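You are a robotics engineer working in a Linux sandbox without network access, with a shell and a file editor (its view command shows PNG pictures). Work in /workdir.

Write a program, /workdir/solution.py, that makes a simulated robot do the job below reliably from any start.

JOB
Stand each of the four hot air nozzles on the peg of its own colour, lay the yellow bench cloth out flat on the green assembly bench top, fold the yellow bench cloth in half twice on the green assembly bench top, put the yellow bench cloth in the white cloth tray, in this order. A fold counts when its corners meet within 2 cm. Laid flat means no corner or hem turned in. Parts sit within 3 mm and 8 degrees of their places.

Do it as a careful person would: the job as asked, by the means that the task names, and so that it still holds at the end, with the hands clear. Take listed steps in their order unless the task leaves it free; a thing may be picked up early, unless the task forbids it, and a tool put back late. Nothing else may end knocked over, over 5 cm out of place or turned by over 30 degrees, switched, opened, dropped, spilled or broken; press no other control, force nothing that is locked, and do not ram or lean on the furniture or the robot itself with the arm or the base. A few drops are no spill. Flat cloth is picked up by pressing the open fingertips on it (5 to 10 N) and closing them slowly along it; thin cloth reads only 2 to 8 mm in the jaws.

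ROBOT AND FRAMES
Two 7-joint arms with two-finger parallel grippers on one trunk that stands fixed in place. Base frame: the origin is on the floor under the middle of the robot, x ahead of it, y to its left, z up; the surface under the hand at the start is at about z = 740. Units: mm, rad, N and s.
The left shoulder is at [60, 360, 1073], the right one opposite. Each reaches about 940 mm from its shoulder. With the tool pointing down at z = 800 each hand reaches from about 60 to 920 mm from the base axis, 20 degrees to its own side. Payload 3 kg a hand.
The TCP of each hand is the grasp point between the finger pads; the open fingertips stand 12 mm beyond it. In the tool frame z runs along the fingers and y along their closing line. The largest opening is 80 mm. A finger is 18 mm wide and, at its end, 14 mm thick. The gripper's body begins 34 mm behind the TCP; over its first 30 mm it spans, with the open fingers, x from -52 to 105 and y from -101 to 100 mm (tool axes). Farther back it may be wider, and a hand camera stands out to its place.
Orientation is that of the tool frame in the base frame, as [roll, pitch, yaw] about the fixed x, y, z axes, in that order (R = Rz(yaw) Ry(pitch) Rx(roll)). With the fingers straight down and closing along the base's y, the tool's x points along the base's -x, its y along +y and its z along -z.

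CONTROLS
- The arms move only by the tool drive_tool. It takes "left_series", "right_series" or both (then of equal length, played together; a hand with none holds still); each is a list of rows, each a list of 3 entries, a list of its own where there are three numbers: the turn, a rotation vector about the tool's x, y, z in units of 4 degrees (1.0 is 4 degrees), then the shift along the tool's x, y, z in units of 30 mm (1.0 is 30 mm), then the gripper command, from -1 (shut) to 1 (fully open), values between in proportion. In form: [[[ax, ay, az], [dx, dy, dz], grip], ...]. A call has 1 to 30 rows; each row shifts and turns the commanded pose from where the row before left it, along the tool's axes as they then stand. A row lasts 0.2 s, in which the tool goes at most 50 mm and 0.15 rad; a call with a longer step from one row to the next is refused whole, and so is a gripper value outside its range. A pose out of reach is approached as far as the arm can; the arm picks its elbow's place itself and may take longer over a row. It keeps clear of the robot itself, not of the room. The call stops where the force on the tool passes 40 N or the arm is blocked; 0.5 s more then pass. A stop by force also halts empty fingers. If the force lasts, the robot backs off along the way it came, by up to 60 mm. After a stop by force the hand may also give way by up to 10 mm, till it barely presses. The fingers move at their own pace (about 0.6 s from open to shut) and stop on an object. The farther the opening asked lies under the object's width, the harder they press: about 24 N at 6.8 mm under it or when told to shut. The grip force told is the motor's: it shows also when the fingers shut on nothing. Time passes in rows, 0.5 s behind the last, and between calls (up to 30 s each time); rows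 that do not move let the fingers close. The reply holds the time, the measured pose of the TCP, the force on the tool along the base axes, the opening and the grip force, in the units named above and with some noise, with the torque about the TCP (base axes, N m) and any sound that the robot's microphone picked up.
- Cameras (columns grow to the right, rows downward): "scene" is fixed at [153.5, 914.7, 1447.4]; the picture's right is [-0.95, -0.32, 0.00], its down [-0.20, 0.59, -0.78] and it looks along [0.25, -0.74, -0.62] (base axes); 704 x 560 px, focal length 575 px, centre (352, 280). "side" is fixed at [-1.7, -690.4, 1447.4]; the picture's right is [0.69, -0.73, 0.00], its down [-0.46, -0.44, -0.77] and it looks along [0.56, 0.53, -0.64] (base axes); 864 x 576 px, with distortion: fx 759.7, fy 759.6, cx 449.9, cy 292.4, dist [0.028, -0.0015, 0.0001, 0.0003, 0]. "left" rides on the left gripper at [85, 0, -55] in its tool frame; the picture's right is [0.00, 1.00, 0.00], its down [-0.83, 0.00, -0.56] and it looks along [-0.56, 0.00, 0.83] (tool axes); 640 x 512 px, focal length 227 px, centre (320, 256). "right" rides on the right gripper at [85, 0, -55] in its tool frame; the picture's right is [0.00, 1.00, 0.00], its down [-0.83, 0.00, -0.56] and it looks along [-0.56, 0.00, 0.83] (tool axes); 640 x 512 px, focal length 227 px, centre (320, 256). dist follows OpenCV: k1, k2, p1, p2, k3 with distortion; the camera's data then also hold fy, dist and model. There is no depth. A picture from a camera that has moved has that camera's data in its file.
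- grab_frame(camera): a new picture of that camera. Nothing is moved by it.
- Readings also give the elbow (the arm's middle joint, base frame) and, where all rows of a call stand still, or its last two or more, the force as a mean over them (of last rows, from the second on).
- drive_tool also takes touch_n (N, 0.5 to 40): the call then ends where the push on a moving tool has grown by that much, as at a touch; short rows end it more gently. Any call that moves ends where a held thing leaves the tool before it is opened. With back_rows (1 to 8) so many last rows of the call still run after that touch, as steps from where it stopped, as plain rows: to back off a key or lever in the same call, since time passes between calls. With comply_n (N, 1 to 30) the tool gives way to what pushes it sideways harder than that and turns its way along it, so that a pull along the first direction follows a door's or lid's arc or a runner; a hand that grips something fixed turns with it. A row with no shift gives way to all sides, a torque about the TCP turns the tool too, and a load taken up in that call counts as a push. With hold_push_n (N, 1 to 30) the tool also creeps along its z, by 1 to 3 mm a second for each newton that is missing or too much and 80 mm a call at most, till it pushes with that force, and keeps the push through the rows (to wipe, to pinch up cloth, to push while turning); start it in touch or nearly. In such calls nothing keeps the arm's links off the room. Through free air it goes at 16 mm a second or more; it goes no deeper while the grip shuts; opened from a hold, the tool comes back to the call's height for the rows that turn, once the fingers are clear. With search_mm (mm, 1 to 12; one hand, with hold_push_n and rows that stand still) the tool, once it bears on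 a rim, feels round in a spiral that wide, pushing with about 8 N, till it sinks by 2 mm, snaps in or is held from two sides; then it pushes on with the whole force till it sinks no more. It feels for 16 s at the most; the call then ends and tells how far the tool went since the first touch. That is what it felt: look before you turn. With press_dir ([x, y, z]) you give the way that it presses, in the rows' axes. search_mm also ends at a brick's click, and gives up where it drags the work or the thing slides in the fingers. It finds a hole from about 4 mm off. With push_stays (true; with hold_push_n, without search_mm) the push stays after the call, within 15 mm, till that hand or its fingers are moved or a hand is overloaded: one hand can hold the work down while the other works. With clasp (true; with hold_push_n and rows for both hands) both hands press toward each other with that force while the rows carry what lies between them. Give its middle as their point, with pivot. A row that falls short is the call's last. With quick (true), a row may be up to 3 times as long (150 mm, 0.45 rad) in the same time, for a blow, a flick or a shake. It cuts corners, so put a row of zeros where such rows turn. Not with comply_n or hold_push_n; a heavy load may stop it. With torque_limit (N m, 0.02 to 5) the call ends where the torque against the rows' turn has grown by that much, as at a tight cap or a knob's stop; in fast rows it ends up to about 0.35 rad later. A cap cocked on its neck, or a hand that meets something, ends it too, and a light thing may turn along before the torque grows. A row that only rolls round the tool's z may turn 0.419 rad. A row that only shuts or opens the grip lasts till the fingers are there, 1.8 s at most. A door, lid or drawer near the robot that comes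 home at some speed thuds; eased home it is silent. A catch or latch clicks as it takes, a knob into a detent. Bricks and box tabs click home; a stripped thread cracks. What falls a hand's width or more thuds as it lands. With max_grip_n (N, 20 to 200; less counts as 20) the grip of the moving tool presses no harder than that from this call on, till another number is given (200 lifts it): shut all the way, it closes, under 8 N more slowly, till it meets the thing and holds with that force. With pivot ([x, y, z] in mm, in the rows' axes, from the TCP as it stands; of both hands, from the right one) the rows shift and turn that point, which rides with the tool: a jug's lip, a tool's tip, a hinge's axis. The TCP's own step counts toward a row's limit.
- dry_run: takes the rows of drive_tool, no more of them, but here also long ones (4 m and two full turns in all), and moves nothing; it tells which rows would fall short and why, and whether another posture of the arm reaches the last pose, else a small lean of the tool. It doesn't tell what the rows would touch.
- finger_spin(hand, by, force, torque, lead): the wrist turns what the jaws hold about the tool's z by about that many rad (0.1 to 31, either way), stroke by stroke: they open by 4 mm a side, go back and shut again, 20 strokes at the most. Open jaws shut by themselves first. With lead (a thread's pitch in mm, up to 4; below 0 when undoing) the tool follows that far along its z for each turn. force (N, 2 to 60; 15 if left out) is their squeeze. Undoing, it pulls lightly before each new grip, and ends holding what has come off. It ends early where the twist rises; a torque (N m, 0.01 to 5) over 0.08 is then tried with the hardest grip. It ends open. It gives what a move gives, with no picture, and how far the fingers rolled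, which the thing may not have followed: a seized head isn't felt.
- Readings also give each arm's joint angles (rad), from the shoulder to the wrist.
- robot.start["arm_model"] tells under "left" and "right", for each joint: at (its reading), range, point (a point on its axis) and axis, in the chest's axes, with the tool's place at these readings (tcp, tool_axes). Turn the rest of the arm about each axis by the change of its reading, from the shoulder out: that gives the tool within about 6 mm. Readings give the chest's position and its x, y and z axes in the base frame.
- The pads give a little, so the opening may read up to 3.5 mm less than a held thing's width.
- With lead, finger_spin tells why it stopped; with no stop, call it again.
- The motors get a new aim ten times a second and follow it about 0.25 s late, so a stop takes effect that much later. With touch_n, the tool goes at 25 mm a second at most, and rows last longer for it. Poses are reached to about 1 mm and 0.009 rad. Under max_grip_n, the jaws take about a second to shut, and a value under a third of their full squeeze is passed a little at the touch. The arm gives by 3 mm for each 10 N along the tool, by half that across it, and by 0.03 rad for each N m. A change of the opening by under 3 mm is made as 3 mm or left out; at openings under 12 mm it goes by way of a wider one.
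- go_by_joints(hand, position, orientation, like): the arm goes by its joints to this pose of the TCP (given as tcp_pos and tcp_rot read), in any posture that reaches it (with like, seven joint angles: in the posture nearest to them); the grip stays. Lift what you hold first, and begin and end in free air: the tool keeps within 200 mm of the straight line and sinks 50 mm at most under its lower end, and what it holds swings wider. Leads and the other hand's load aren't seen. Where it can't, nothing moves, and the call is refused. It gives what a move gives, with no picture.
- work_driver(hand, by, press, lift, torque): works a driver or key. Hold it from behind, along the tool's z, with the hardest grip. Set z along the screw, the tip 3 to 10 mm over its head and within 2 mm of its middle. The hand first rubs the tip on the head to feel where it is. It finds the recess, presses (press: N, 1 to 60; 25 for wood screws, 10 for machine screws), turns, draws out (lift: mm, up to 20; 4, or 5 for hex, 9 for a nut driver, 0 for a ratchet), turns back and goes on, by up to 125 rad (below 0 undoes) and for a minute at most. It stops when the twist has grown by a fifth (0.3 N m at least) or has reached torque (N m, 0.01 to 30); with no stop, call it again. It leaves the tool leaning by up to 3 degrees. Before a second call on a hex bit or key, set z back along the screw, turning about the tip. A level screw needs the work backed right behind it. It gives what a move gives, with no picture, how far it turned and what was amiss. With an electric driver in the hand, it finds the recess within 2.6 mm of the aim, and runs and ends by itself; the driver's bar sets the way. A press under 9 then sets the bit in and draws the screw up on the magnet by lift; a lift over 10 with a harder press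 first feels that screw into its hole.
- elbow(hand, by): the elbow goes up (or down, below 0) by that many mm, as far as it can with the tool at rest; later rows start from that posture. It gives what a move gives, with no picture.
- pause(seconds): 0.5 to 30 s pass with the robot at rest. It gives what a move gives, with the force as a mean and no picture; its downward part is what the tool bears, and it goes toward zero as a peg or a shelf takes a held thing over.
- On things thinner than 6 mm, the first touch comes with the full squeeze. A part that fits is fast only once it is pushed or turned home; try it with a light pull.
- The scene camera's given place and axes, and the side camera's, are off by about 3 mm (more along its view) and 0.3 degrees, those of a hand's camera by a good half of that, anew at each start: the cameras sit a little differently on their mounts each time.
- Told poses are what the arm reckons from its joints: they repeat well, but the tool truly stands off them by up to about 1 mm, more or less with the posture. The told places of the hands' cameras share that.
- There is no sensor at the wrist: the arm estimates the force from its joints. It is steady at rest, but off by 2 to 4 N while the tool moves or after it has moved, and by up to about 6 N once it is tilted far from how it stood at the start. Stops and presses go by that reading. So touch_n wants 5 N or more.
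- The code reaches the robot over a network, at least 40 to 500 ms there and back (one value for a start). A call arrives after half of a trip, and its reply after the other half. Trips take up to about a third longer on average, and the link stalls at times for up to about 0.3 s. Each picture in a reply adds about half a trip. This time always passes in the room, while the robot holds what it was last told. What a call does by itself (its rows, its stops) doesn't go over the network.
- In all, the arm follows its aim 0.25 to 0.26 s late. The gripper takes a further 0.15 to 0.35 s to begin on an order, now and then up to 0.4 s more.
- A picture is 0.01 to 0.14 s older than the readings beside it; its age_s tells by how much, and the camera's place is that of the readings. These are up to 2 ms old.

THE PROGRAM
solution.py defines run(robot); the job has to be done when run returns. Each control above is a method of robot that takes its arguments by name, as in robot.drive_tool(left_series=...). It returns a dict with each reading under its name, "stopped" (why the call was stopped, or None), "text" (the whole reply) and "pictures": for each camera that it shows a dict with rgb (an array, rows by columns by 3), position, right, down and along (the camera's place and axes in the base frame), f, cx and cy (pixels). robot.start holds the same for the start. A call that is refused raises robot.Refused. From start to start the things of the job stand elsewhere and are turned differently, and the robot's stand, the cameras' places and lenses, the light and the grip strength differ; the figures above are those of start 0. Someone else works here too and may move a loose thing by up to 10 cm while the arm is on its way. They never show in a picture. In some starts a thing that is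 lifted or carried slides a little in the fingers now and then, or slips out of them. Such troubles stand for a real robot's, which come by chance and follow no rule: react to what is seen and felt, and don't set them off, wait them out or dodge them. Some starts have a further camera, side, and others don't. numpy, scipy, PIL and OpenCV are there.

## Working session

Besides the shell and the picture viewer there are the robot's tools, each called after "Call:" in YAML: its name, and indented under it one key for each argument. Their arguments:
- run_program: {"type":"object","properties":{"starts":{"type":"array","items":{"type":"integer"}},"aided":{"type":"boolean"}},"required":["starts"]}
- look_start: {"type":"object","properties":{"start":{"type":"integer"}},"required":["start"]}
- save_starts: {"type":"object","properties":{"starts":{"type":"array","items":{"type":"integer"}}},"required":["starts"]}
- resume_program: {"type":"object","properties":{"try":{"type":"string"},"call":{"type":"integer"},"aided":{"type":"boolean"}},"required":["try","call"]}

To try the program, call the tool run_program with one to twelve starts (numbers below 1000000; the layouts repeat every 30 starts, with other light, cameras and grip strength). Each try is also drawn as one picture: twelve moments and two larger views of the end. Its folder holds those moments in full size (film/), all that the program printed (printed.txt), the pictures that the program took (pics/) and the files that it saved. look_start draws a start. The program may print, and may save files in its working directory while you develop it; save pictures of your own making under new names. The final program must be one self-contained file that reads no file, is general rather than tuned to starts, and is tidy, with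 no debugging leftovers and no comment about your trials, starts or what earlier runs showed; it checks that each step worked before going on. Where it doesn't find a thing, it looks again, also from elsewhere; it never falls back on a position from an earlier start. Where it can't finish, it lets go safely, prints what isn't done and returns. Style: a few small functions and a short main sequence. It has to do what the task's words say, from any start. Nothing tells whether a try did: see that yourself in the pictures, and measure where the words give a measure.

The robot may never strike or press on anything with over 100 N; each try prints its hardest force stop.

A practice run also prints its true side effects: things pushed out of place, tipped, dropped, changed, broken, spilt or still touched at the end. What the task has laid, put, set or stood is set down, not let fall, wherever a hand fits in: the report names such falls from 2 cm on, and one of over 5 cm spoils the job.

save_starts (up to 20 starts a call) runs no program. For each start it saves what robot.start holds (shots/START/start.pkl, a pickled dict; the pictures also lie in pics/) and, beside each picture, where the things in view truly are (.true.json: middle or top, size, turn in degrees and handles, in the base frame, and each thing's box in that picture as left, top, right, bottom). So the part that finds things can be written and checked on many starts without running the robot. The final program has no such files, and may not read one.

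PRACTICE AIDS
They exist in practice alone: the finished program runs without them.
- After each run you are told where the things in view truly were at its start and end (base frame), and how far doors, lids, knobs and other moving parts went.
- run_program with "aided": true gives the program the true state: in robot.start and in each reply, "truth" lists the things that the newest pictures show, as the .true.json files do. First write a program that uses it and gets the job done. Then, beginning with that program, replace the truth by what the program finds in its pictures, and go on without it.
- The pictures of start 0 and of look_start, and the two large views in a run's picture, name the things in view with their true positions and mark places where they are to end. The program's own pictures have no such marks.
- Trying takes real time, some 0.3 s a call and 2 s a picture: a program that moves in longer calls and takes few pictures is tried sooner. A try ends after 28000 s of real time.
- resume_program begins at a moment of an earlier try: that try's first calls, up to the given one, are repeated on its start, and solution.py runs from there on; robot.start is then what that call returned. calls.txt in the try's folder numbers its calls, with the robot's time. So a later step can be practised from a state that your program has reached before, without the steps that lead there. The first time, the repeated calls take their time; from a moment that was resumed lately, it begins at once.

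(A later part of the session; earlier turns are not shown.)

```bash
cd /workdir && cat src/e_cloth_do.py src/f_main.py
```

```text
# ---------------------------------------------------------------- handling cloth

OTHER = {"left": "right", "right": "left"}
OUTWARD = {"left": -90.0, "right": 90.0}
TOUCH_Z = BENCH_Z + 12
SIDE_INSET, HEM_INSET, LONG_SPAN = 14.0, 29.0, 340.0


class Grip(NamedTuple):
    """Where a hand pinches, how it slides as it closes, and how hard it presses."""
    pose: Pose
    slide: np.ndarray
    push: float = 7.0


class Lane(NamedTuple):
    """The free strip of bench between the panel and the tray, and balls for what stands beside it."""
    near: float
    y: float
    tray: Tray
    balls: np.ndarray

    def point(self, x, y=0.0, z=BENCH_Z):
        return vec(self.near + x, self.y + y, z)

    def allows(self, hand, pose):
        """Whether the hand reaches this grip, with nothing but cloth under it or between its fingers."""
        in_reach = 280 < length((pose.p - SHOULDER[hand])[:2]) < 797
        return in_reach and all(clearance(pose.but(jaw=jaw), self.balls) > 3 for jaw in (pose.jaw, 0))

    def fit(self, grips):
        """The grips, tilted where a camera has to clear something, or None if one of them cannot be taken."""
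        fitted = {hand: grip._replace(pose=grip.pose.but(tilt=tilt)) for hand, grip in grips.items()
                  for tilt in (-20, -10, 0) if self.allows(hand, grip.pose.but(tilt=tilt))}
        return fitted if len(fitted) == len(grips) else None


def look_down(rig, hand, place):
    rig.travel(hand, Pose(place, OUTWARD[hand], -8))
    return rig.look(hand)


def park(rig, hand):
    place = vec(470, 520 * SIDE[hand], 1000)
    if length(rig.aim[hand].p - place) > 10:
        rig.travel(hand, Pose(place, OUTWARD[hand]))


def find_tray(rig, near):
    """The tray and a view of it, looking from further places if need be."""
    for shift in ((0, 0, 0), (0, -150, 40), (0, 130, 40), (150, 0, 40), (-130, 0, 40)):
        view = look_down(rig, "left", at_height(near, 1100) + shift)
        if tray := fit_tray(view):
            return tray, view
    raise Trouble("the tray was not found")


def find_lane(rig, site):
    tray, view = find_tray(rig, site.panel.point(0, 680))
    green = view.sample(view.bench.astype(np.float32), MAP[:, ::10]).mean(1)
    front = MAP[np.argmax(green > 0.5 * green.max()), 0, 0]
    racked = [Nozzle(colour, site.rack.peg(colour), UP) for colour in TUBE_RADIUS]
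    balls = np.r_[obstacles(site, racked), [(*(place - 7 * UP), 7) for place in tray.rim(-3)]]
    return Lane(max(front + 15, 350), (site.panel.point(0, 110)[1] + tray.rim()[:, 1].min()) / 2, tray, balls)


def find_cloth(rig, lane):
    """The cloth as seen from above its middle, looking from further places if need be."""
    park(rig, "right")
    for x, y in ((210, 0), (210, 280), (100, -180), (380, 100)):
        if patch := cloth_patch(look_down(rig, "left", lane.point(x, y, 1100))):
            centred = length((patch.middle - lane.point(x, y))[:2]) < 140
            return patch if centred else cloth_patch(look_down(rig, "left", at_height(patch.middle, 1100))) or patch
    raise Trouble("the cloth was not found")


def ridge_grip(hand, place, direction, jaw=36, push=7):
    """A grip that raises a ridge in the top layer, running this way from the place."""
    return Grip(Pose(at_height(place, TOUCH_Z), wrap(bearing(direction), OUTWARD[hand]), jaw=jaw), 2 * direction, push)


def corner_grip(hand, corner, along, inside):
    """A grip just inside a corner that raises a ridge along one of its hems; the cloth lies on the inside's side of that."""
    inward = np.cross(UP, along) * np.sign(np.cross(along, inside)[2])
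    return ridge_grip(hand, corner + HEM_INSET * inward + SIDE_INSET * along, along)


def hem_grips(patch, corners):
    """Grips on both corners of a hem. On a long one, both cameras face the robot."""
    grips = {hand: corner_grip(hand, corner, unit(at_height(corners[OTHER[hand]] - corner, 0)), patch.middle - corner)
             for hand, corner in corners.items()}
    if length(corners["left"] - corners["right"]) < LONG_SPAN:
        return grips
    return {hand: grip._replace(pose=grip.pose.but(yaw=wrap(grip.pose.yaw, 0, 180))) for hand, grip in grips.items()}


def tip_grips(hand, patch, index):
    """The grips that suit a tip of the outline: along a hem if it is a square corner, else straight into the cloth."""
    tip, legs = patch.outline[index], patch.legs(index)
    inward = unit(patch.cells[np.linalg.norm(patch.cells - tip, axis=1) < 55].mean(0) - tip)
    square = abs(legs[0] @ legs[1]) < 0.35
    grips = [corner_grip(hand, tip - inward, leg, inward) for leg in legs if square]
    return sorted(grips, key=lambda grip: abs(grip.pose.yaw)) + [ridge_grip(hand, tip + 30 * inward, inward, 44)]


def edge_grip(edge, inward, depth, yaw):
    """A grip on all layers: one finger stays so deep on the cloth while the other pushes its edge up."""
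    yaw, jaw = wrap(bearing(inward) - 90, yaw, 180), depth + 10
    pose = Pose(at_height(edge + (depth - jaw / 2) * inward, TOUCH_Z), yaw, roll=2 * inward @ heading(yaw + 90), jaw=jaw)
    return Grip(pose, (jaw / 2 - 2) * inward, 20)


def hold(rig, paths):
    """Moves hands that hold the cloth, and tells if one of them has lost it or was held up."""
    rig.move(paths)
    for hand, poses in paths.items():
        if not rig.holds(hand) or length(rig.measured(hand).p - poses[-1].p) > 25:
            raise Slipped


def hover(rig, poses):
    """Brings the hands just over these poses, and aims on from where they truly are."""
    rig.move({hand: [pose.at_height(z, step=45) for z in (850, 780)] for hand, pose in poses.items()})
    rig.aim |= {hand: rig.measured(hand) for hand in poses}
    if any(length((rig.aim[hand].p - pose.p)[:2]) > 8 for hand, pose in poses.items()):
        raise Slipped


def pinch(rig, grips):
    """Presses open fingertips on the cloth, closes them along it and lifts what they have."""
    hover(rig, {hand: grip.pose for hand, grip in grips.items()})
    rig.move({hand: [grip.pose.at_height(760, step=8)] for hand, grip in grips.items()}, touch_n=12)
    rig.move({hand: [rig.aim[hand]] * 5 + [rig.aim[hand].moved(share * grip.slide, jaw=0) for share in (0.5, 1, 1)]
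              for hand, grip in grips.items()}, hold_push_n=max(grip.push for grip in grips.values()))
    if max(map(rig.opening, grips)) > 6 or any(rig.aim[hand].jaw for hand in grips):
        rig.move({hand: [rig.aim[hand].moved(3 * UP, jaw=0)] * 5 for hand in grips})
    hold(rig, {hand: [rig.aim[hand].moved(25 * UP, step=13)] for hand in grips})
    rig.aim |= {hand: rig.measured(hand) for hand in grips}


def lift_off(pose, hand):
    return pose.moved(25 * UP, step=13), eased(Pose(pose.p + 100 * UP, pose.yaw, jaw=pose.jaw), hand)


def release(rig, hands, shift=np.zeros(3), jaw=40):
    """Opens the hands while they shift, and takes them up."""
    opened = {hand: rig.aim[hand].moved(shift, jaw=jaw, step=8) for hand in hands}
    rig.move({hand: [pose, pose, pose.moved(shift / 4 + 40 * UP, step=15), eased(Pose(pose.p + 100 * UP, pose.yaw, jaw=jaw), hand)]
              for hand, pose in opened.items()})


def put_down(rig, lane):
    """Lets go and takes the hands away; cloth that hangs from the last one is first lowered in the lane's middle."""
    for hand in sorted(HANDS, key=rig.holds):
        pose = rig.aim[hand]
        if rig.holds(hand) and not rig.holds(OTHER[hand]) and pose.p[2] > 810:
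            places = at_height(pose.p, 1100), lane.point(200, 0, 1100), lane.point(200, 0, 790)
            rig.go(hand, *(eased(Pose(place, pose.yaw, jaw=0), hand) for place in places))
        release(rig, [hand])
        park(rig, hand)


def hand_line(rig):
    """The middle, length and turn of the line from the right hand to the left."""
    left, right = rig.aim["left"].p, rig.aim["right"].p
    return (left + right) / 2, length((left - right)[:2]), wrap(bearing(left - right) - 90)


def carry_line(rig, span, places, end_turn=0.0, step=40):
    """Carries the cloth in both hands, this far apart, through places of their middle; it turns on the first leg.

    A hand that is held high on the other arm's side leans clear of that arm."""
    middle, _, turn = hand_line(rig)
    yaws = {hand: wrap(OUTWARD[hand], rig.aim[hand].yaw - turn, 180) if span > LONG_SPAN else OUTWARD[hand] for hand in HANDS}
    paths = {hand: [] for hand in HANDS}
    for end in places:
        pieces = int(np.ceil(max(abs(end_turn - turn) / 20, length(end - middle) / 160, 1)))
        for share, hand in product(np.arange(1, pieces + 1) / pieces, HANDS):
            angle = turn + share * (end_turn - turn)
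            place = middle + share * (end - middle) + SIDE[hand] * span / 2 * heading(angle + 90)
            lean = np.clip((-SIDE[hand] * place[1] - 50) / 4.5, 0, 40) * np.clip((place[2] - 800) / 120, 0, 1)
            paths[hand].append(eased(Pose(place, angle + yaws[hand], jaw=0, step=step), hand, lean))
        middle, turn = end, end_turn
    hold(rig, paths)


def stretch(rig, most):
    """Parts the hands until the cloth between them is taut, to this span at most, and returns the span to keep."""
    more = (most - hand_line(rig)[1]) / 2
    rig.move({hand: [rig.aim[hand].moved(vec(0, more * SIDE[hand], 0), step=6)] for hand in HANDS}, touch_n=5)
    return hand_line(rig)[1] - 8


def landing(end, ahead, hang, drag):
    """The way down for cloth that hangs so far: a curve to the end that keeps it taut and drags its tail."""
    shares = np.linspace(1, (end[2] - TOUCH_Z) / hang, 5)
    backs = (hang + drag) * (shares + shares ** 2) / 2
    places = [at_height(end - (back - backs[-1] + 20) * ahead, TOUCH_Z + share * hang) for share, back in zip(shares, backs)]
    return [places[0] + 30 * UP - 8 * ahead, *places, end]


# ---------------------------------------------------------------- laying the cloth flat

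def take_tip(rig, lane, patch, outwardness, hands):
    """Pinches the outermost tip that one of these hands can get at, and returns that hand."""
    for index in np.argsort(-outwardness)[::8]:
        index = patch.sharpest(index)
        for hand in sorted(hands, key=lambda hand: SIDE[hand] * (lane.y - patch.outline[index, 1])):
            if grips := next(filter(None, (lane.fit({hand: grip}) for grip in tip_grips(hand, patch, index))), None):
                if OTHER[hand] in hands:
                    park(rig, OTHER[hand])
                pinch(rig, grips)
                return hand
    raise Slipped


def trail(rig, lane, holder):
    """Hangs the cloth from one hand and trails it on the bench. Returns what lies there, and the way to its tail."""
    side = SIDE[holder]
    ahead = heading(38 * side)
    for end, hang, drag, least in ((lane.point(450, 230 * side, 900), 490, 160, 220), (lane.point(310, 120 * side, 850), 320, 90, 165)):
        places = [lane.point(150, 0, 1050), *landing(end, ahead, hang, drag)]
        hold(rig, {holder: [eased(Pose(place, -140 * side, jaw=0), holder) for place in places]})
        patch = cloth_patch(look_down(rig, OTHER[holder], lane.point(170, -20 * side, 1040) - (490 - hang) * ahead / 2))
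        if patch and (end - patch.extreme(-ahead)) @ ahead > least:
            return patch, -ahead
        park(rig, OTHER[holder])
    raise Slipped


def take_diagonal(rig, lane, patch, favoured):
    """Passes the cloth from hand to hand, each taking the corner farthest from the other, until they hold opposite ones."""
    offsets = patch.outline - patch.middle
    holder = take_tip(rig, lane, patch, np.linalg.norm(offsets, axis=1) + offsets @ favoured, HANDS)
    for least in (350, 330, 310, 290):
        patch, tailwards = trail(rig, lane, holder)
        taker = take_tip(rig, lane, patch, patch.outline @ tailwards, [OTHER[holder]])
        if hand_line(rig)[1] > least:
            return
        rig.go(holder, eased(Pose(at_height(rig.aim[holder].p, 785) - (30, 55 * SIDE[holder], 0), rig.aim[holder].yaw, jaw=0), holder))
        release(rig, [holder])
        park(rig, holder)
        holder = taker
    raise Slipped


def take_short_hem(rig, lane):
    """Lays the cloth down doubled along its held diagonal, and moves one hand to the corner next to the other's."""
    mover, keeper = HANDS if lane.y > 0 else HANDS[::-1]
    rig.move({hand: [eased(Pose(lane.point(330, 170 * SIDE[hand], 1050), OUTWARD[hand], jaw=0), hand)] for hand in HANDS})
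    carry_line(rig, stretch(rig, 460), landing(lane.point(70, 0, 795), heading(180), 250, 45))
    rig.go(mover, rig.aim[mover].but(p=lane.point(70, 175 * SIDE[mover], 770)))
    release(rig, [mover])
    patch = cloth_patch(look_down(rig, mover, lane.point(230, 60 * SIDE[mover], 1060)))
    if not patch:
        raise Slipped
    corners = {mover: patch.extreme(heading(27 * SIDE[keeper])), keeper: rig.aim[keeper].p}
    grips = lane.fit({mover: hem_grips(patch, corners)[mover]})
    if not grips:
        raise Slipped
    pinch(rig, grips)


def best_hem(lane, patch, last):
    """Grips on the neatest side that the hands can take, rather not one parallel to the last, and its bearing."""
    for flaw, direction, right, left in sorted(patch.sides(), key=lambda side: side[0] + 25 * ((side[1] - last) % 180 == 0)):
        if flaw < 60 and abs(patch.box.turn) < 40 and (grips := lane.fit(hem_grips(patch, {"left": left, "right": right}))):
            return grips, direction
    return None


def spread(rig, lane, direction, slack=False):
    """Lifts the cloth by its held hem and draws it out this way along the lane, the other face up."""
    middle, span, turn = hand_line(rig)
    ahead, end_turn = heading(direction), direction if direction % 180 else 0
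    hang, span = (CLOTH_SHORT if direction % 180 else CLOTH_LONG) - HEM_INSET, np.clip(span, 200, 250) if slack else span + 3
    places = landing(lane.point(217, 0, 766) + ((hang - HEM_INSET) / 2 - 20) * ahead, ahead, hang, 25)
    carry_line(rig, span, [at_height(middle, 850)], turn)
    carry_line(rig, span, [places[0] + 40 * ahead - 20 * UP], end_turn)
    carry_line(rig, stretch(rig, 272) if slack else span, places, end_turn)
    release(rig, HANDS, 15 * ahead, 50)


def sweep_open(rig, lane, edge, way, depth):
    """Skims shut fingertips out over the cloth; they catch a flap that lies on top, raise it and lay it down outside."""
    hand = "left" if edge[1] > lane.y else "right"
    profile = ((-depth - 28, 0), (4 - depth, 0), (14 - depth, 0.4), (6, 0.4), (depth, 0), (depth + 14, 0))
    for yaw in (45, 0, 90, -45, -90):
        path = [eased(Pose(edge + (out - 11) * way, -SIDE[hand] * yaw, jaw=0, step=8), hand).touching(BENCH_Z + 4 + rise * depth)
                for out, rise in profile]
        if all(clearance(pose, lane.balls) > 1 for pose in path):
            park(rig, OTHER[hand])
            hover(rig, {hand: path[0]})
            rig.go(hand, *path, *lift_off(path[-1], hand))
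            return


def smooth(rig, lane, patch):
    """Draws one end outwards under shut fingertips that wipe out to its corners, which pulls out wrinkles."""
    end = int(patch.middle[0] < lane.near + 230)
    outward, aside = (2 * end - 1) * heading(patch.box.turn), heading(patch.box.turn + 90)
    paths = {}
    for hand, corner in zip(("right", "left"), patch.quad[end]):
        place = patch.edge(corner - 60 * outward - 36 * SIDE[hand] * aside, outward) - 12 * outward
        places = [place + out * outward + wide * SIDE[hand] * aside for out, wide in ((0, 0), (30, 3), (36, 46))]
        wipe = [eased(Pose(place, patch.box.turn + OUTWARD[hand], jaw=0, step=8), hand).touching(BENCH_Z) for place in places]
        paths[hand] = [wipe[0].moved(6 * UP), wipe[0].but(step=2), *wipe[1:], *lift_off(wipe[-1], hand)]
    hover(rig, {hand: path[0] for hand, path in paths.items()})
    rig.move(paths)


def open_flaps(rig, lane, held):
    """Opens the hem that was held; if little else is amiss, also the other flaps and the wrinkles. Returns the cloth."""
    patch = find_cloth(rig, lane)
    for facing, least in ((0.9, 0.0), (-1.1, 0.87)):
        flaps = sorted((flap for flap in patch.flaps() if flap[1] @ heading(held) > facing), key=lambda flap: -lane.y * flap[0][1])
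        if patch.share > least and 0 < len(flaps) < 7:
            for flap in flaps[:None if patch.share > 0.8 else 1]:
                sweep_open(rig, lane, *flap)
            patch = find_cloth(rig, lane)
    if patch.share > 0.92 and not patch.is_flat() and not any(patch.ears()):
        smooth(rig, lane, patch)
        patch = find_cloth(rig, lane)
    return patch


def lay_flat(rig, lane, patch):
    """Spreads the cloth by one side after another until it lies flat; a heap has to yield a short hem first."""
    held, spreads = 180, 0
    for attempt in range(24):
        if patch.is_flat() and lane.fit(middle_grips(patch)):
            return patch
        try:
            if spreads < 5 and patch.share > 0.55 and (hem := best_hem(lane, patch, held)):
                held, spreads = wrap(hem[1] + 180), spreads + 1
                pinch(rig, hem[0])
                spread(rig, lane, held)
            else:
                held, spreads = 180, 0
                take_diagonal(rig, lane, patch, min(attempt, 1) * 0.3 * heading(137 * attempt))
                take_short_hem(rig, lane)
                spread(rig, lane, held, slack=True)
            patch = open_flaps(rig, lane, held)
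        except Slipped:
            put_down(rig, lane)
            patch = find_cloth(rig, lane)
    raise Trouble("the cloth could not be laid flat")


# ---------------------------------------------------------------- folding and stowing

def middle_grips(patch, inset=17, ahead=1, **style):
    """Grips on the two long sides, so far ahead of their middles."""
    right, left = patch.quad.mean(0) + ahead * heading(patch.box.turn)
    across = unit(left - right)
    return {hand: ridge_grip(hand, patch.edge((left + right) / 2, way) - inset * way, -way, **style)
            for hand, way in (("left", across), ("right", -across))}


def double_grips(patch):
    """Wide, firm grips on the very edges take both layers. The half that will lie on top has the shorter way round."""
    return middle_grips(patch, 8, -3, jaw=80, push=20)


def fold(rig, grips, hang, end, direction):
    """Lifts the cloth by its middle line until the halves hang together, and draws it down on its side."""
    pinch(rig, grips)
    middle, span, turn = hand_line(rig)
    places = landing(end, heading(direction), hang, 50)
    carry_line(rig, span + 3, [at_height(middle, places[0][2])], turn, 30)
    carry_line(rig, span + 3, places, wrap(direction, 0, 180), 30)


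def fold_once(rig, lane, grips):
    fold(rig, grips, CLOTH_LONG / 2, lane.point(137, 71, 764), 120)
    release(rig, HANDS, 8 * heading(120))


def fold_again(rig, lane, grips):
    """After this fold the hands sweep on, to tip over the tall ridge that they held."""
    fold(rig, grips, CLOTH_SHORT / 2 - 20, lane.point(290, 15, 766), 30)
    way = ((36, 0, 10), (36, 0, 10), (81, 0, 12), (81, 100, 30))
    rig.move({hand: [rig.aim[hand].moved(ahead * heading(30) + rise * UP, jaw=80, step=step) for ahead, rise, step in way] for hand in HANDS})


def closed_corner_grip(patch):
    """A grip on the last fold next to the corner where all layers are joined."""
    ahead = heading(wrap(patch.box.turn + 90, 45, 180))
    edge = patch.edge(patch.middle + 85 * np.cross(UP, ahead), ahead)
    return {"left": edge_grip(edge, -ahead, 34, bearing(ahead) - 90)}


def stow(rig, lane, grips):
    """Draws the folded cloth by its closed corner round to the tray's far corner and slantwise over the rim."""
    tray, _ = find_tray(rig, vec(lane.tray.x, lane.tray.y, 0))
    pinch(rig, grips)
    way = ((190, -290, 780, -110), (185, -135, 803, -45), (-40, 25, 803, -5), (-95, 52, 768, 0))
    hold(rig, {"left": [eased(Pose(tray.point(x, y, z), tray.turn + yaw, jaw=0, step=25), "left") for x, y, z, yaw in way]})
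    release(rig, ["left"], jaw=26)


def put_cloth_away(rig, site):
    """Goes by what the cloth looks like: flat, it is folded and then stowed; after a mishap it is laid out anew."""
    lane = find_lane(rig, site)
    steps = ((middle_grips, fold_once), (double_grips, fold_again), (closed_corner_grip, stow))
    folds = -1
    for _ in range(24):
        patch = find_cloth(rig, lane)
        folds = next((count for count in (1, 2) if count <= folds + 1 and patch.is_folded(count)), 0)
        if folds == 2 and patch.middle[1] > lane.y + 200:
            lane = find_lane(rig, site)
            if lane.tray.holds(patch):
                return
        if not folds or not lane.fit(steps[folds][0](patch)):
            folds, patch = 0, lay_flat(rig, lane, patch)
        try:
            steps[folds][1](rig, lane, lane.fit(steps[folds][0](patch)))
        except Slipped:
            put_down(rig, lane)
    raise Trouble("the cloth could not be folded and put in the tray")


# ---------------------------------------------------------------- the job

def withdraw(rig):
    """Sets down anything still held, and takes the open hands up and aside."""
    for hand in HANDS:
        pose = rig.aim[hand] = rig.measured(hand)
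        if rig.holds(hand):
            rig.go(hand, eased(Pose(at_height(pose.p, TOUCH_Z + 8), pose.yaw, jaw=0, step=10), hand), touch_n=7)
            release(rig, [hand])
        rig.go(hand, eased(Pose(at_height(rig.aim[hand].p, 980), pose.yaw), hand))


def run(robot):
    rig = Rig(robot)
    undone = ["standing the nozzles on their pegs", "folding the cloth and putting it in the tray"]
    try:
        rig.go("left", Pose(vec(520, 300, 1060), 0, -25))
        site = rack_nozzles(rig, find_site(rig))
        undone.pop(0)
        put_cloth_away(rig, site)
        undone = ["the last check of the nozzles"]
        rack_nozzles(rig, site)
        print("The job is done.")
    except (Trouble, robot.Refused) as trouble:
        print(f"Not done: {'; '.join(undone)} ({trouble}).")
    withdraw(rig)
```

```bash
cd /workdir && cat src/x27.py src/x21.py src/x7.py src/x14.py src/dbg.py; cat mk6.sh; cat cs.py; cat lg.sh; cat mock2.py
```

```text
AMONG=(10,20,22)
def pinch2(rig,grips,stop,rise,rows,snapper):
    hover(rig, {hand: grip.pose for hand, grip in grips.items()})
    rig.move({hand: [grip.pose.at_height(760, step=8)] for hand, grip in grips.items()}, touch_n=12)
    rig.move({hand: [rig.aim[hand]] * 5 + [rig.aim[hand].moved(min(1,k/2) * grip.slide, jaw=stop) for k in range(1,rows+1)]
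              for hand, grip in grips.items()}, hold_push_n=max(grip.push for grip in grips.values()))
    
    rig.move({hand: [grip.pose.at_height(rig.aim[hand].p[2]+rise, jaw=stop).moved(grip.slide)] * 3 + [grip.pose.at_height(rig.aim[hand].p[2]+rise, jaw=0).moved(grip.slide)] * 4 for hand,grip in grips.items()})
    hold(rig, {hand: [rig.aim[hand].moved(25 * UP, step=13)] for hand in grips})
    rig.aim |= {hand: rig.measured(hand) for hand in grips}
W=((36,0,80,10),(36,0,80,10),(100,0,80,12),(100,80,80,30))
def fold2(rig,lane,patch,ahead=0,jaw=80,push=20,inset=8,z=790,x=290,way=W,drag=50,stop=18,rise=7,rows=6):
    grips=middle_grips(patch,inset,ahead,jaw=jaw,push=push); l,r=grips['left'][0].p,grips['right'][0].p; t=bearing(l-r)-90; mid=lambda:hand_line(rig)[0]
    pinch2(rig,grips,stop,rise,rows,lambda tag:snap(rig,tag,t,mid()))
    middle, span, turn = hand_line(rig)
    places = landing(lane.point(x, 15, z), heading(30), 140, drag)
    carry_line(rig, span + 3, [at_height(middle, places[0][2])], turn, 30); snap(rig,'hung',t,mid())
    carry_line(rig, span + 3, places, 30, 30)
    m=mid(); snap(rig,'laid',30,m)
    rig.move({hand: [rig.aim[hand].moved(a * heading(30) + rise * UP, jaw=j, step=step) for a, rise, j, step in way] for hand in HANDS})
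    snap(rig,'free',30,m); print(meet())
def experiment(rig,lane,patch):
    v=V[variant()]; print(v); fold2(rig,lane,patch,**v)
W2=((15,25,0,12),(51,25,80,10),(51,25,80,10),(115,25,80,12),(115,100,80,30))
def rel(tag,patch):
    c=np.array(SPY.truth['yellow bench cloth']['own_corners']); a=heading(wrap(patch.box.turn+90,45,180)); b=np.cross(UP,a)
    print(tag,np.round(patch.box),((c-c[0])@np.array([a,b,UP]).T).round().astype(int).tolist(),meet())
def stow_b(rig,lane,patch,off=0,drag=15,depth=34):
    tray=lane.tray; b=heading(wrap(patch.box.turn,135,180))
    grip=edge_grip(patch.edge(patch.middle+off*np.cross(b,UP),b),-b,depth,-150)
    pinch2(rig,{'left':grip._replace(slide=grip.slide*(1-20/grip.pose.jaw),push=16)},20,7,5,None); rig.aim['left']=rig.aim['left'].but(roll=0); print('o',rig.opening('left')); p=rig.aim['left']; ahead=heading(tray.turn+180)
    places=landing(tray.point(-74,off-12,768),ahead,200,drag)
    up=[Pose(at_height(p.p-40*b,860),p.yaw,jaw=0,step=25),Pose(at_height(p.p-120*b,1010),p.yaw,jaw=0,step=25)]
    hold(rig,{'left':[eased(q,'left') for q in up+[Pose(at_height(places[0],1010),tray.turn-90,jaw=0,step=25)]]}); snap(rig,'hung',tray.turn+90,rig.aim['left'].p,'left')
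    hold(rig,{'left':[eased(Pose(q+4*UP,tray.turn-90,jaw=0,step=20),'left') for q in places]})
    release(rig,['left'],jaw=26)
def stow_c(rig,lane,patch,drag=10,depth=34):
    tray=lane.tray; a=heading(wrap(patch.box.turn+90,45,180))
    grip=edge_grip(patch.edge(patch.middle,a),-a,depth,-60)
    pinch(rig,{'left':grip}); p=rig.aim['left']; ahead=heading(tray.turn+90)
    places=landing(tray.point(0,58,768),ahead,140,drag)
    up=[Pose(at_height(p.p-30*a,840),p.yaw,jaw=0,step=25),Pose(at_height(p.p-80*a,970),p.yaw,jaw=0,step=25)]
    hold(rig,{'left':[eased(q,'left') for q in up+[Pose(at_height(places[0],970),tray.turn,jaw=0,step=25)]]}); snap(rig,'hung',tray.turn+90,rig.aim['left'].p,'left')
    hold(rig,{'left':[eased(Pose(q+4*UP,tray.turn,jaw=0,step=20),'left') for q in places]})
    release(rig,['left'],jaw=26)
def experiment(rig,lane,patch):
    v,st,w=V[variant()]; print(v,st.__name__,w); fold2(rig,lane,patch,**{**dict(z=762,way=W2,x=270),**v})
    patch=find_cloth(rig,lane); rel('fold2',patch); st(rig,lane,patch,**w)
    patch=cloth_patch(look_down(rig,'left',lane.tray.point(0,0,1000))); rel('tray',patch)
LANES={12:(374.,29,Tray(658.8,393,17.7)),7:(372.,32.5,Tray(597.9,387.9,-11.6)),10:(350.,-75.2,Tray(469,276.1,-13.8)),20:(371.,20.2,Tray(555.6,372,16.2)),22:(350.,-62.5,Tray(525.6,291.4,-7.3)),4:(373.,34.5,Tray(584,384.5,8))}
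def show(rig,lane):
    patch=find_cloth(rig,lane); print(np.round(patch.box),len(patch.cells),meet())
    return patch
def snap(rig,tag,turn,m,cam='right'):
    rig.robot.grab_frame(camera=cam); c=np.array(SPY.truth['yellow bench cloth']['own_corners'])
    print(tag,str(((c-at_height(m,740))@vec(heading(turn),heading(turn+90),UP).T).round().astype(int).tolist()).replace(', ',','),rig.opening('left'),rig.opening('right'))
def variant():
    import os
    for k in range(99):
        try: os.mkdir(f'/workdir/lock/{START}_{k}'); return k
        except FileExistsError: pass
def run(robot):
    global START
    spy=Spy(robot); spy.cloth_on=True; rig=Rig(spy); patch=cloth_patch(View(robot.start['pictures']['left']))
    START=min(AMONG,key=lambda s:abs(LANES[s][1]-4-patch.middle[1])); lane=Lane(*LANES[START],np.array([[0,0,-999,1.]]))
    try: experiment(rig,lane,patch)
    except Exception: log(traceback.format_exc()); print(traceback.format_exc()[-300:])
import sys
def announce(*names):
    for n in names:
        def wrapf(f,n=n):
            def g(*a,**k):
                log(f"STEP {n} t={SPY.last['t']} #{SPY.n}",*[short(x) for x in a if isinstance(x,(str,int,float))]); return f(*a,**k)
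            return g
        globals()[n]=wrapf(globals()[n])
def meet():
    t=SPY.truth.get('yellow bench cloth')
    if not t or 'own_corners' not in t: return ''
    c=np.array(t['own_corners']); d=np.linalg.norm(c[:,None]-c,axis=-1)[np.triu_indices(4,1)]
    return 'meet '+str(np.sort(d).round().astype(int).tolist())
_fc,_pd=find_cloth,put_down
def find_cloth(rig,lane):
    SPY.cloth_on=True; SPY.noz_on=False
    p=_fc(rig,lane)
    log('   SEE box',short(np.array(p.box)),'mid',short(p.middle[:2]),'area',len(p.cells),'blunt','/'.join(str(round(p.bluntness(c))) for c in p.quad.reshape(4,3)),'flaw','/'.join(str(round(s[0])) for s in p.sides()),'L',short(np.linalg.norm(p.quad[1]-p.quad[0],axis=-1)),'W',short(np.linalg.norm(p.quad[:,1]-p.quad[:,0],axis=-1)),[i for i in range(3) if p.is_folded(i)],'FLAT'*int(p.is_flat()),meet(),SPY.truth.get('yellow bench cloth',{}).get('lies_open'))
    if SPY.last['t']>CAP: raise Trouble('cap')
    return p
def put_down(*a):
    if sys.exc_info()[0]: log('SLIPPED',where())
    return _pd(*a)
trace('find_rack','find_nozzle','look_closely','best_grasp','lower_until_touch','put_aside')
announce('rack_nozzles','put_cloth_away','take_diagonal','take_short_hem','spread','sweep_open','smooth','fold_once','fold_again','stow','withdraw')
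_fl=find_lane
def find_lane(rig,site):
    l=_fl(rig,site); log('   NOTE lane',short(l[:3])); return l
_tt=take_tip
def take_tip(rig,*a):
    h=_tt(rig,*a); log('   NOTE',h[0]+str(round(hand_line(rig)[1]) if rig.holds(OTHER[h]) else '')); return h
_pi=pinch
def pinch(rig,grips):
    try: _pi(rig,grips)
    finally: log('   NOTE','p'+'+'.join(f"{g.pose.jaw:.0f}:{rig.opening(h):.0f}" for h,g in grips.items()))
CAP=9999; NOZ=True
_rn=rack_nozzles
def rack_nozzles(rig,site): return _rn(rig,site) if NOZ else site
def calibrate(rig,rack,_c=calibrate): NOZ and _c(rig,rack)
final_run=run
def run(robot):
    spy=Spy(robot); spy.noz_on=True
    try: final_run(spy)
    except Exception: log(traceback.format_exc()); print(traceback.format_exc()[-400:])
def corners(tag,turn,m):
    c=np.array(SPY.truth['yellow bench cloth']['own_corners'])
    s=f"{tag}{((c-at_height(m,740))@vec(heading(turn),heading(turn+90),UP).T).round().astype(int).tolist()}"
    log('   NOTE',s.replace(', ',','))
def fold(rig, grips, hang, end, direction,_f=fold):
    l,r=grips['left'][0].p,grips['right'][0].p; corners('at',bearing(l-r)-90,(l+r)/2)
    _f(rig,grips,hang,end,direction); log('   NOTE',f"o{rig.opening('left')},{rig.opening('right')}")
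def stow(rig,lane,grips,_f=stow):
    corners('at',30,grips['left'][0].p); _f(rig,lane,grips)


# ---- development only
import time, pickle, json, traceback
T0=time.time(); LOG=open('log.txt','w'); SPY=None
def log(*a): print(*a,file=LOG,flush=True)
def why(t):
    if not t: return ''
    for k,v in (('changed by as much','TOUCH'),('left the tool','LEFT-TOOL'),('passed its limit','FORCE-STOP'),('it sank','SANK')):
        if k in t: return v+t[10:18]
    return t[:120]
def short(x):
    if isinstance(x,np.ndarray): return str(np.round(x,2 if abs(x).max()<1.01 else 1).tolist()) if x.size<=24 else f'arr{x.shape}'
    if isinstance(x,(float,np.floating)): return f'{x:.1f}'
    if isinstance(x,dict): return '{'+', '.join(f'{k}:{short(v)}' for k,v in x.items())+'}'
    if isinstance(x,(list,tuple)): return (type(x).__name__ if hasattr(x,'_fields') else '')+'('+', '.join(map(short,x))+')'
    if isinstance(x,(str,int,bool,np.bool_,np.integer,type(None))): return str(x)
    return type(x).__name__
def trace(*names):
    for n in names:
        def wrapf(f,n=n):
            def g(*a,**k):
                r=f(*a,**k); log(f'   > {n}',*[short(x) for x in a if isinstance(x,str)],'=',short(r)[:600]); return r
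            return g
        globals()[n]=wrapf(globals()[n])
def where(): return ' < '.join(f'{f.name}:{f.lineno}' for f in traceback.extract_tb(__import__('sys').exc_info()[2])[::-1] if f.name not in('g','run'))
class Spy:
    cloth_on=False; noz_on=False
    def __init__(s,robot):
        global SPY; SPY=s
        s.r=robot; s.Refused=robot.Refused; s.start=robot.start; s.truth={}; s.n=0
        if 'left_tcp_pos' not in s.start: s.start=robot.pause(seconds=0.5)
        s.last=s.start; s.note(robot.start)
    def note(s,rep):
        for t in rep.get('truth') or []: s.truth[t['name']]=t
    def __getattr__(s,name):
        f=getattr(s.r,name)
        def call(**kw):
            rep=f(**kw); s.n+=1; s.note(rep)
            if name=='grab_frame':
                tr=rep.get('truth') or []
                log(f"[{time.time()-T0:4.0f}] #{s.n} pic {kw['camera']}",*[f"cloth {np.array(t['own_corners']).astype(int).tolist()} {t['lies_open']}" for t in tr if 'own_corners' in t and s.cloth_on],*[f"{t['name'][:3]} {np.array(t['centre']).astype(int).tolist()} t{t['tilt']}" for t in tr if t['name'].endswith('nozzle') and s.noz_on])
                if tr: json.dump(tr,open(f'truth_{s.n:03d}.json','w'))
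            elif name=='dry_run':
                if 'every row is in reach' not in rep: log(f"#{s.n} dry:",rep['text'][:200].replace('\n',' '))
            else:
                s.last=rep
                hands=[h for h in HANDS if h+'_series' in kw or kw.get('hand')==h] or HANDS
                ex={k:v for k,v in rep.items() if k not in('stopped','text','t','truth','pictures','stops so far') and not k.startswith(('stopped in','left_','right_','chest','left joints','right joints'))}
                log(f"[{time.time()-T0:4.0f}] #{s.n} t={rep['t']} {name[:5]} {why(rep.get('stopped'))}",*[f"|{h[0]} {rep[h+'_tcp_pos']} F{rep[h+'_force']} o{rep[h+'_opening']} q{np.round(rep[h+'_joint angles'],1).tolist()}" for h in hands],ex or '')
            return rep
        return call
#!/bin/sh
# mk6.sh "x7 x14 x15" "extra"
cd /workdir; cat src/[a-h]_*.py src/dbg.py > solution.py; for x in $1; do cat src/$x.py >> solution.py; done; printf "%b\n" "$2" >> solution.py; python3 -m py_compile solution.py; date
# compact cloth summary: python3 cs.py 'RUNGLOB' [from_call]
import sys,glob,re
lo=int(sys.argv[2]) if len(sys.argv)>2 else 0; hi=int(sys.argv[3]) if len(sys.argv)>3 else 9999
for d in sorted(glob.glob('/workdir/runs/'+sys.argv[1])):
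    print('==',d.split('/')[-1]); line='';n=0;last=''
    def flush():
        global line
        if line and lo<=n<=hi: print(line)
        line=''
    for l in open(d+'/log.txt'):
        l=l.rstrip(); m=re.match(r'\[ *(\d+)\] #(\d+)',l)
        if m: n=int(m[2]); last=l[:24]
        if l.startswith('   SEE'):
            flush(); l=re.sub(r'(?<!\b0)\.\d(?!\d*$)','',l).replace(', ',','); l=l.replace('   SEE box ','').replace('corners ','c').replace('area ','A')
            if not re.search(r'A(1[012]\d{4}|6\d{4}|3[0-6]\d{3}) ',l): l=re.sub(r' blunt.*(?= \S+$)','',l)
            if not re.search(r'A(12[1-9]\d{3}|6\d{4}|3[0-6]\d{3}) ',l): l=re.sub(r' L \[.*(?= \S+$)','',l)
            if not re.search(r'A1[012]\d{4} ',l): l=re.sub(r' blunt \S+ flaw \S+','',l)
            line=f'#{n} {l}'
        elif l.startswith('STEP'):
            w=l.split(); 
            line+=' '+w[1].replace('take_','').replace('sweep_open','s')+(':'+w[4].split('.')[0] if len(w)>4 else '')+('/'+w[5][:3] if w[1]=='spread' and len(w)>5 else '')
        elif l.startswith('SLIPPED'): line+=f' SLIP#{n}['+'<'.join(x for x in re.findall(r'(\w+):\d+',l) if x not in('lay_out','put_cloth_away'))+']'
        elif l.startswith('   NOTE') or l.startswith('Traceback'): line+=' '+l.strip().replace(', ',',').replace('NOTE ','')
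        elif 'take_tip' in l and l.startswith('   >'): line+=' '+l.split('(')[1][0]+('+' if 'True' in l else '-')
        elif 'FORCE-STOP' in l: line+=f' F#{n}'
        elif 'LEFT-TOOL' in l: line+=f' lost#{n}'
        elif 'out of reach' in l:
            t='J'+re.search(r'joint ([\d, ]+) at',l)[1].replace(' ','') if 'joint' in l else 'arm' if 'other arm' in l else 'far'
            t=' '+re.search(r"'(\w)\w+ hand out",l)[1]+t
            if not line.endswith(t): line+=t
    flush(); print('  ',last)
#!/bin/sh
# lg.sh RUN FROM TO [width]
awk -v a=$2 -v b=$3 'match($0,/#[0-9]+/){n=substr($0,RSTART+1,RLENGTH-1)+0} n>=a&&n<=b' /workdir/runs/$1/log.txt | sed 's/^\[ *[0-9]*\] //; s/, /,/g; s/ drive//' | if [ -z "$Q" ]; then sed 's/ q\[[^]]*\]//g'; else cat; fi | cut -c1-${4:-200}
from mock import *
exec(open('src/dbg.py').read().replace("open('log.txt','w')","open('/tmp/log.txt','w')"),S.__dict__)
for x in sys.argv[1:]: exec(open(f'src/{x}.py').read(),S.__dict__)
for near,y,tray in ((374,20,S.Tray(619,380,-3)),(350,-77,S.Tray(470,275,19)),(372,78,S.Tray(682,450,-19))):
    b=Bot(); b.start['t']=0; S.SPY=types.SimpleNamespace(last={'t':0},n=0,truth={'yellow bench cloth':{'own_corners':[[0,0,0]]*4}}); rig=S.Rig(b); lane=S.Lane(near,y,tray,np.array([[0,0,-999,1.]])); S.find_tray=lambda r,n:(tray,None); rig.look=lambda h:None
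    p=rect((near+212,y),420,300,0)
    for fl,d,r,l in p.sides():
        g=lane.fit(S.hem_grips(p,{'left':l,'right':r})); b.far={}; b.rows=0
        if not g: print(near,y,d,'no'); continue
        S.pinch(rig,g); S.spread(rig,lane,S.wrap(d+180)); a={h[0]:(np.round(q.pose.p[:2]).tolist(),round(q.pose.yaw),np.round(rig.aim[h].p[:2]).tolist(),round(rig.aim[h].yaw)) for h,q in g.items()}
        S.cloth_patch=lambda v:rect((near+212,y),420-30*(d%180==0),300-30*(d%180!=0),0); t=b.rows
        S.open_flaps(rig,lane,S.wrap(d+180))
        print(near,y,d,round(fl),a,{h[0]:round(v) for h,v in b.far.items()},round(t*.2),round(b.rows*.2))
    for k,(c,l,w,t) in enumerate((((near+215,y),420,300,0),((near+190,y-20),310,215,33),((near+240,y-10),218,158,123))):
        p=rect(c,l,w,t); g,f=((S.middle_grips,S.fold_once),(S.double_grips,S.fold_again),(S.closed_corner_grip,S.stow))[k]
        b.far={}; grips=lane.fit(g(p)); f(rig,lane,grips); print(f.__name__,{h[0]:round(v) for h,v in b.far.items()},end='; ')
    S.cloth_patch=lambda v:rect((near+230,y),480,60,38); b.far={}
    try: S.take_diagonal(rig,lane,rect((near+200,y+50),200,150,20),S.UP)
    except S.Slipped: print('slip')
    S.cloth_patch=lambda v:rect((near+200,y),300,200,90); S.take_short_hem(rig,lane); S.spread(rig,lane,180,True); S.smooth(rig,lane,rect((near+212,y),420,300,0)); print({h:round(rig.aim[h].yaw) for h in S.HANDS})
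    S.find_lane=lambda *a:lane; S.cloth_patch=lambda v:rect((near+212,y),420,300,0)
    try: S.put_cloth_away(rig,None)
    except S.Trouble as e: print(e)
```

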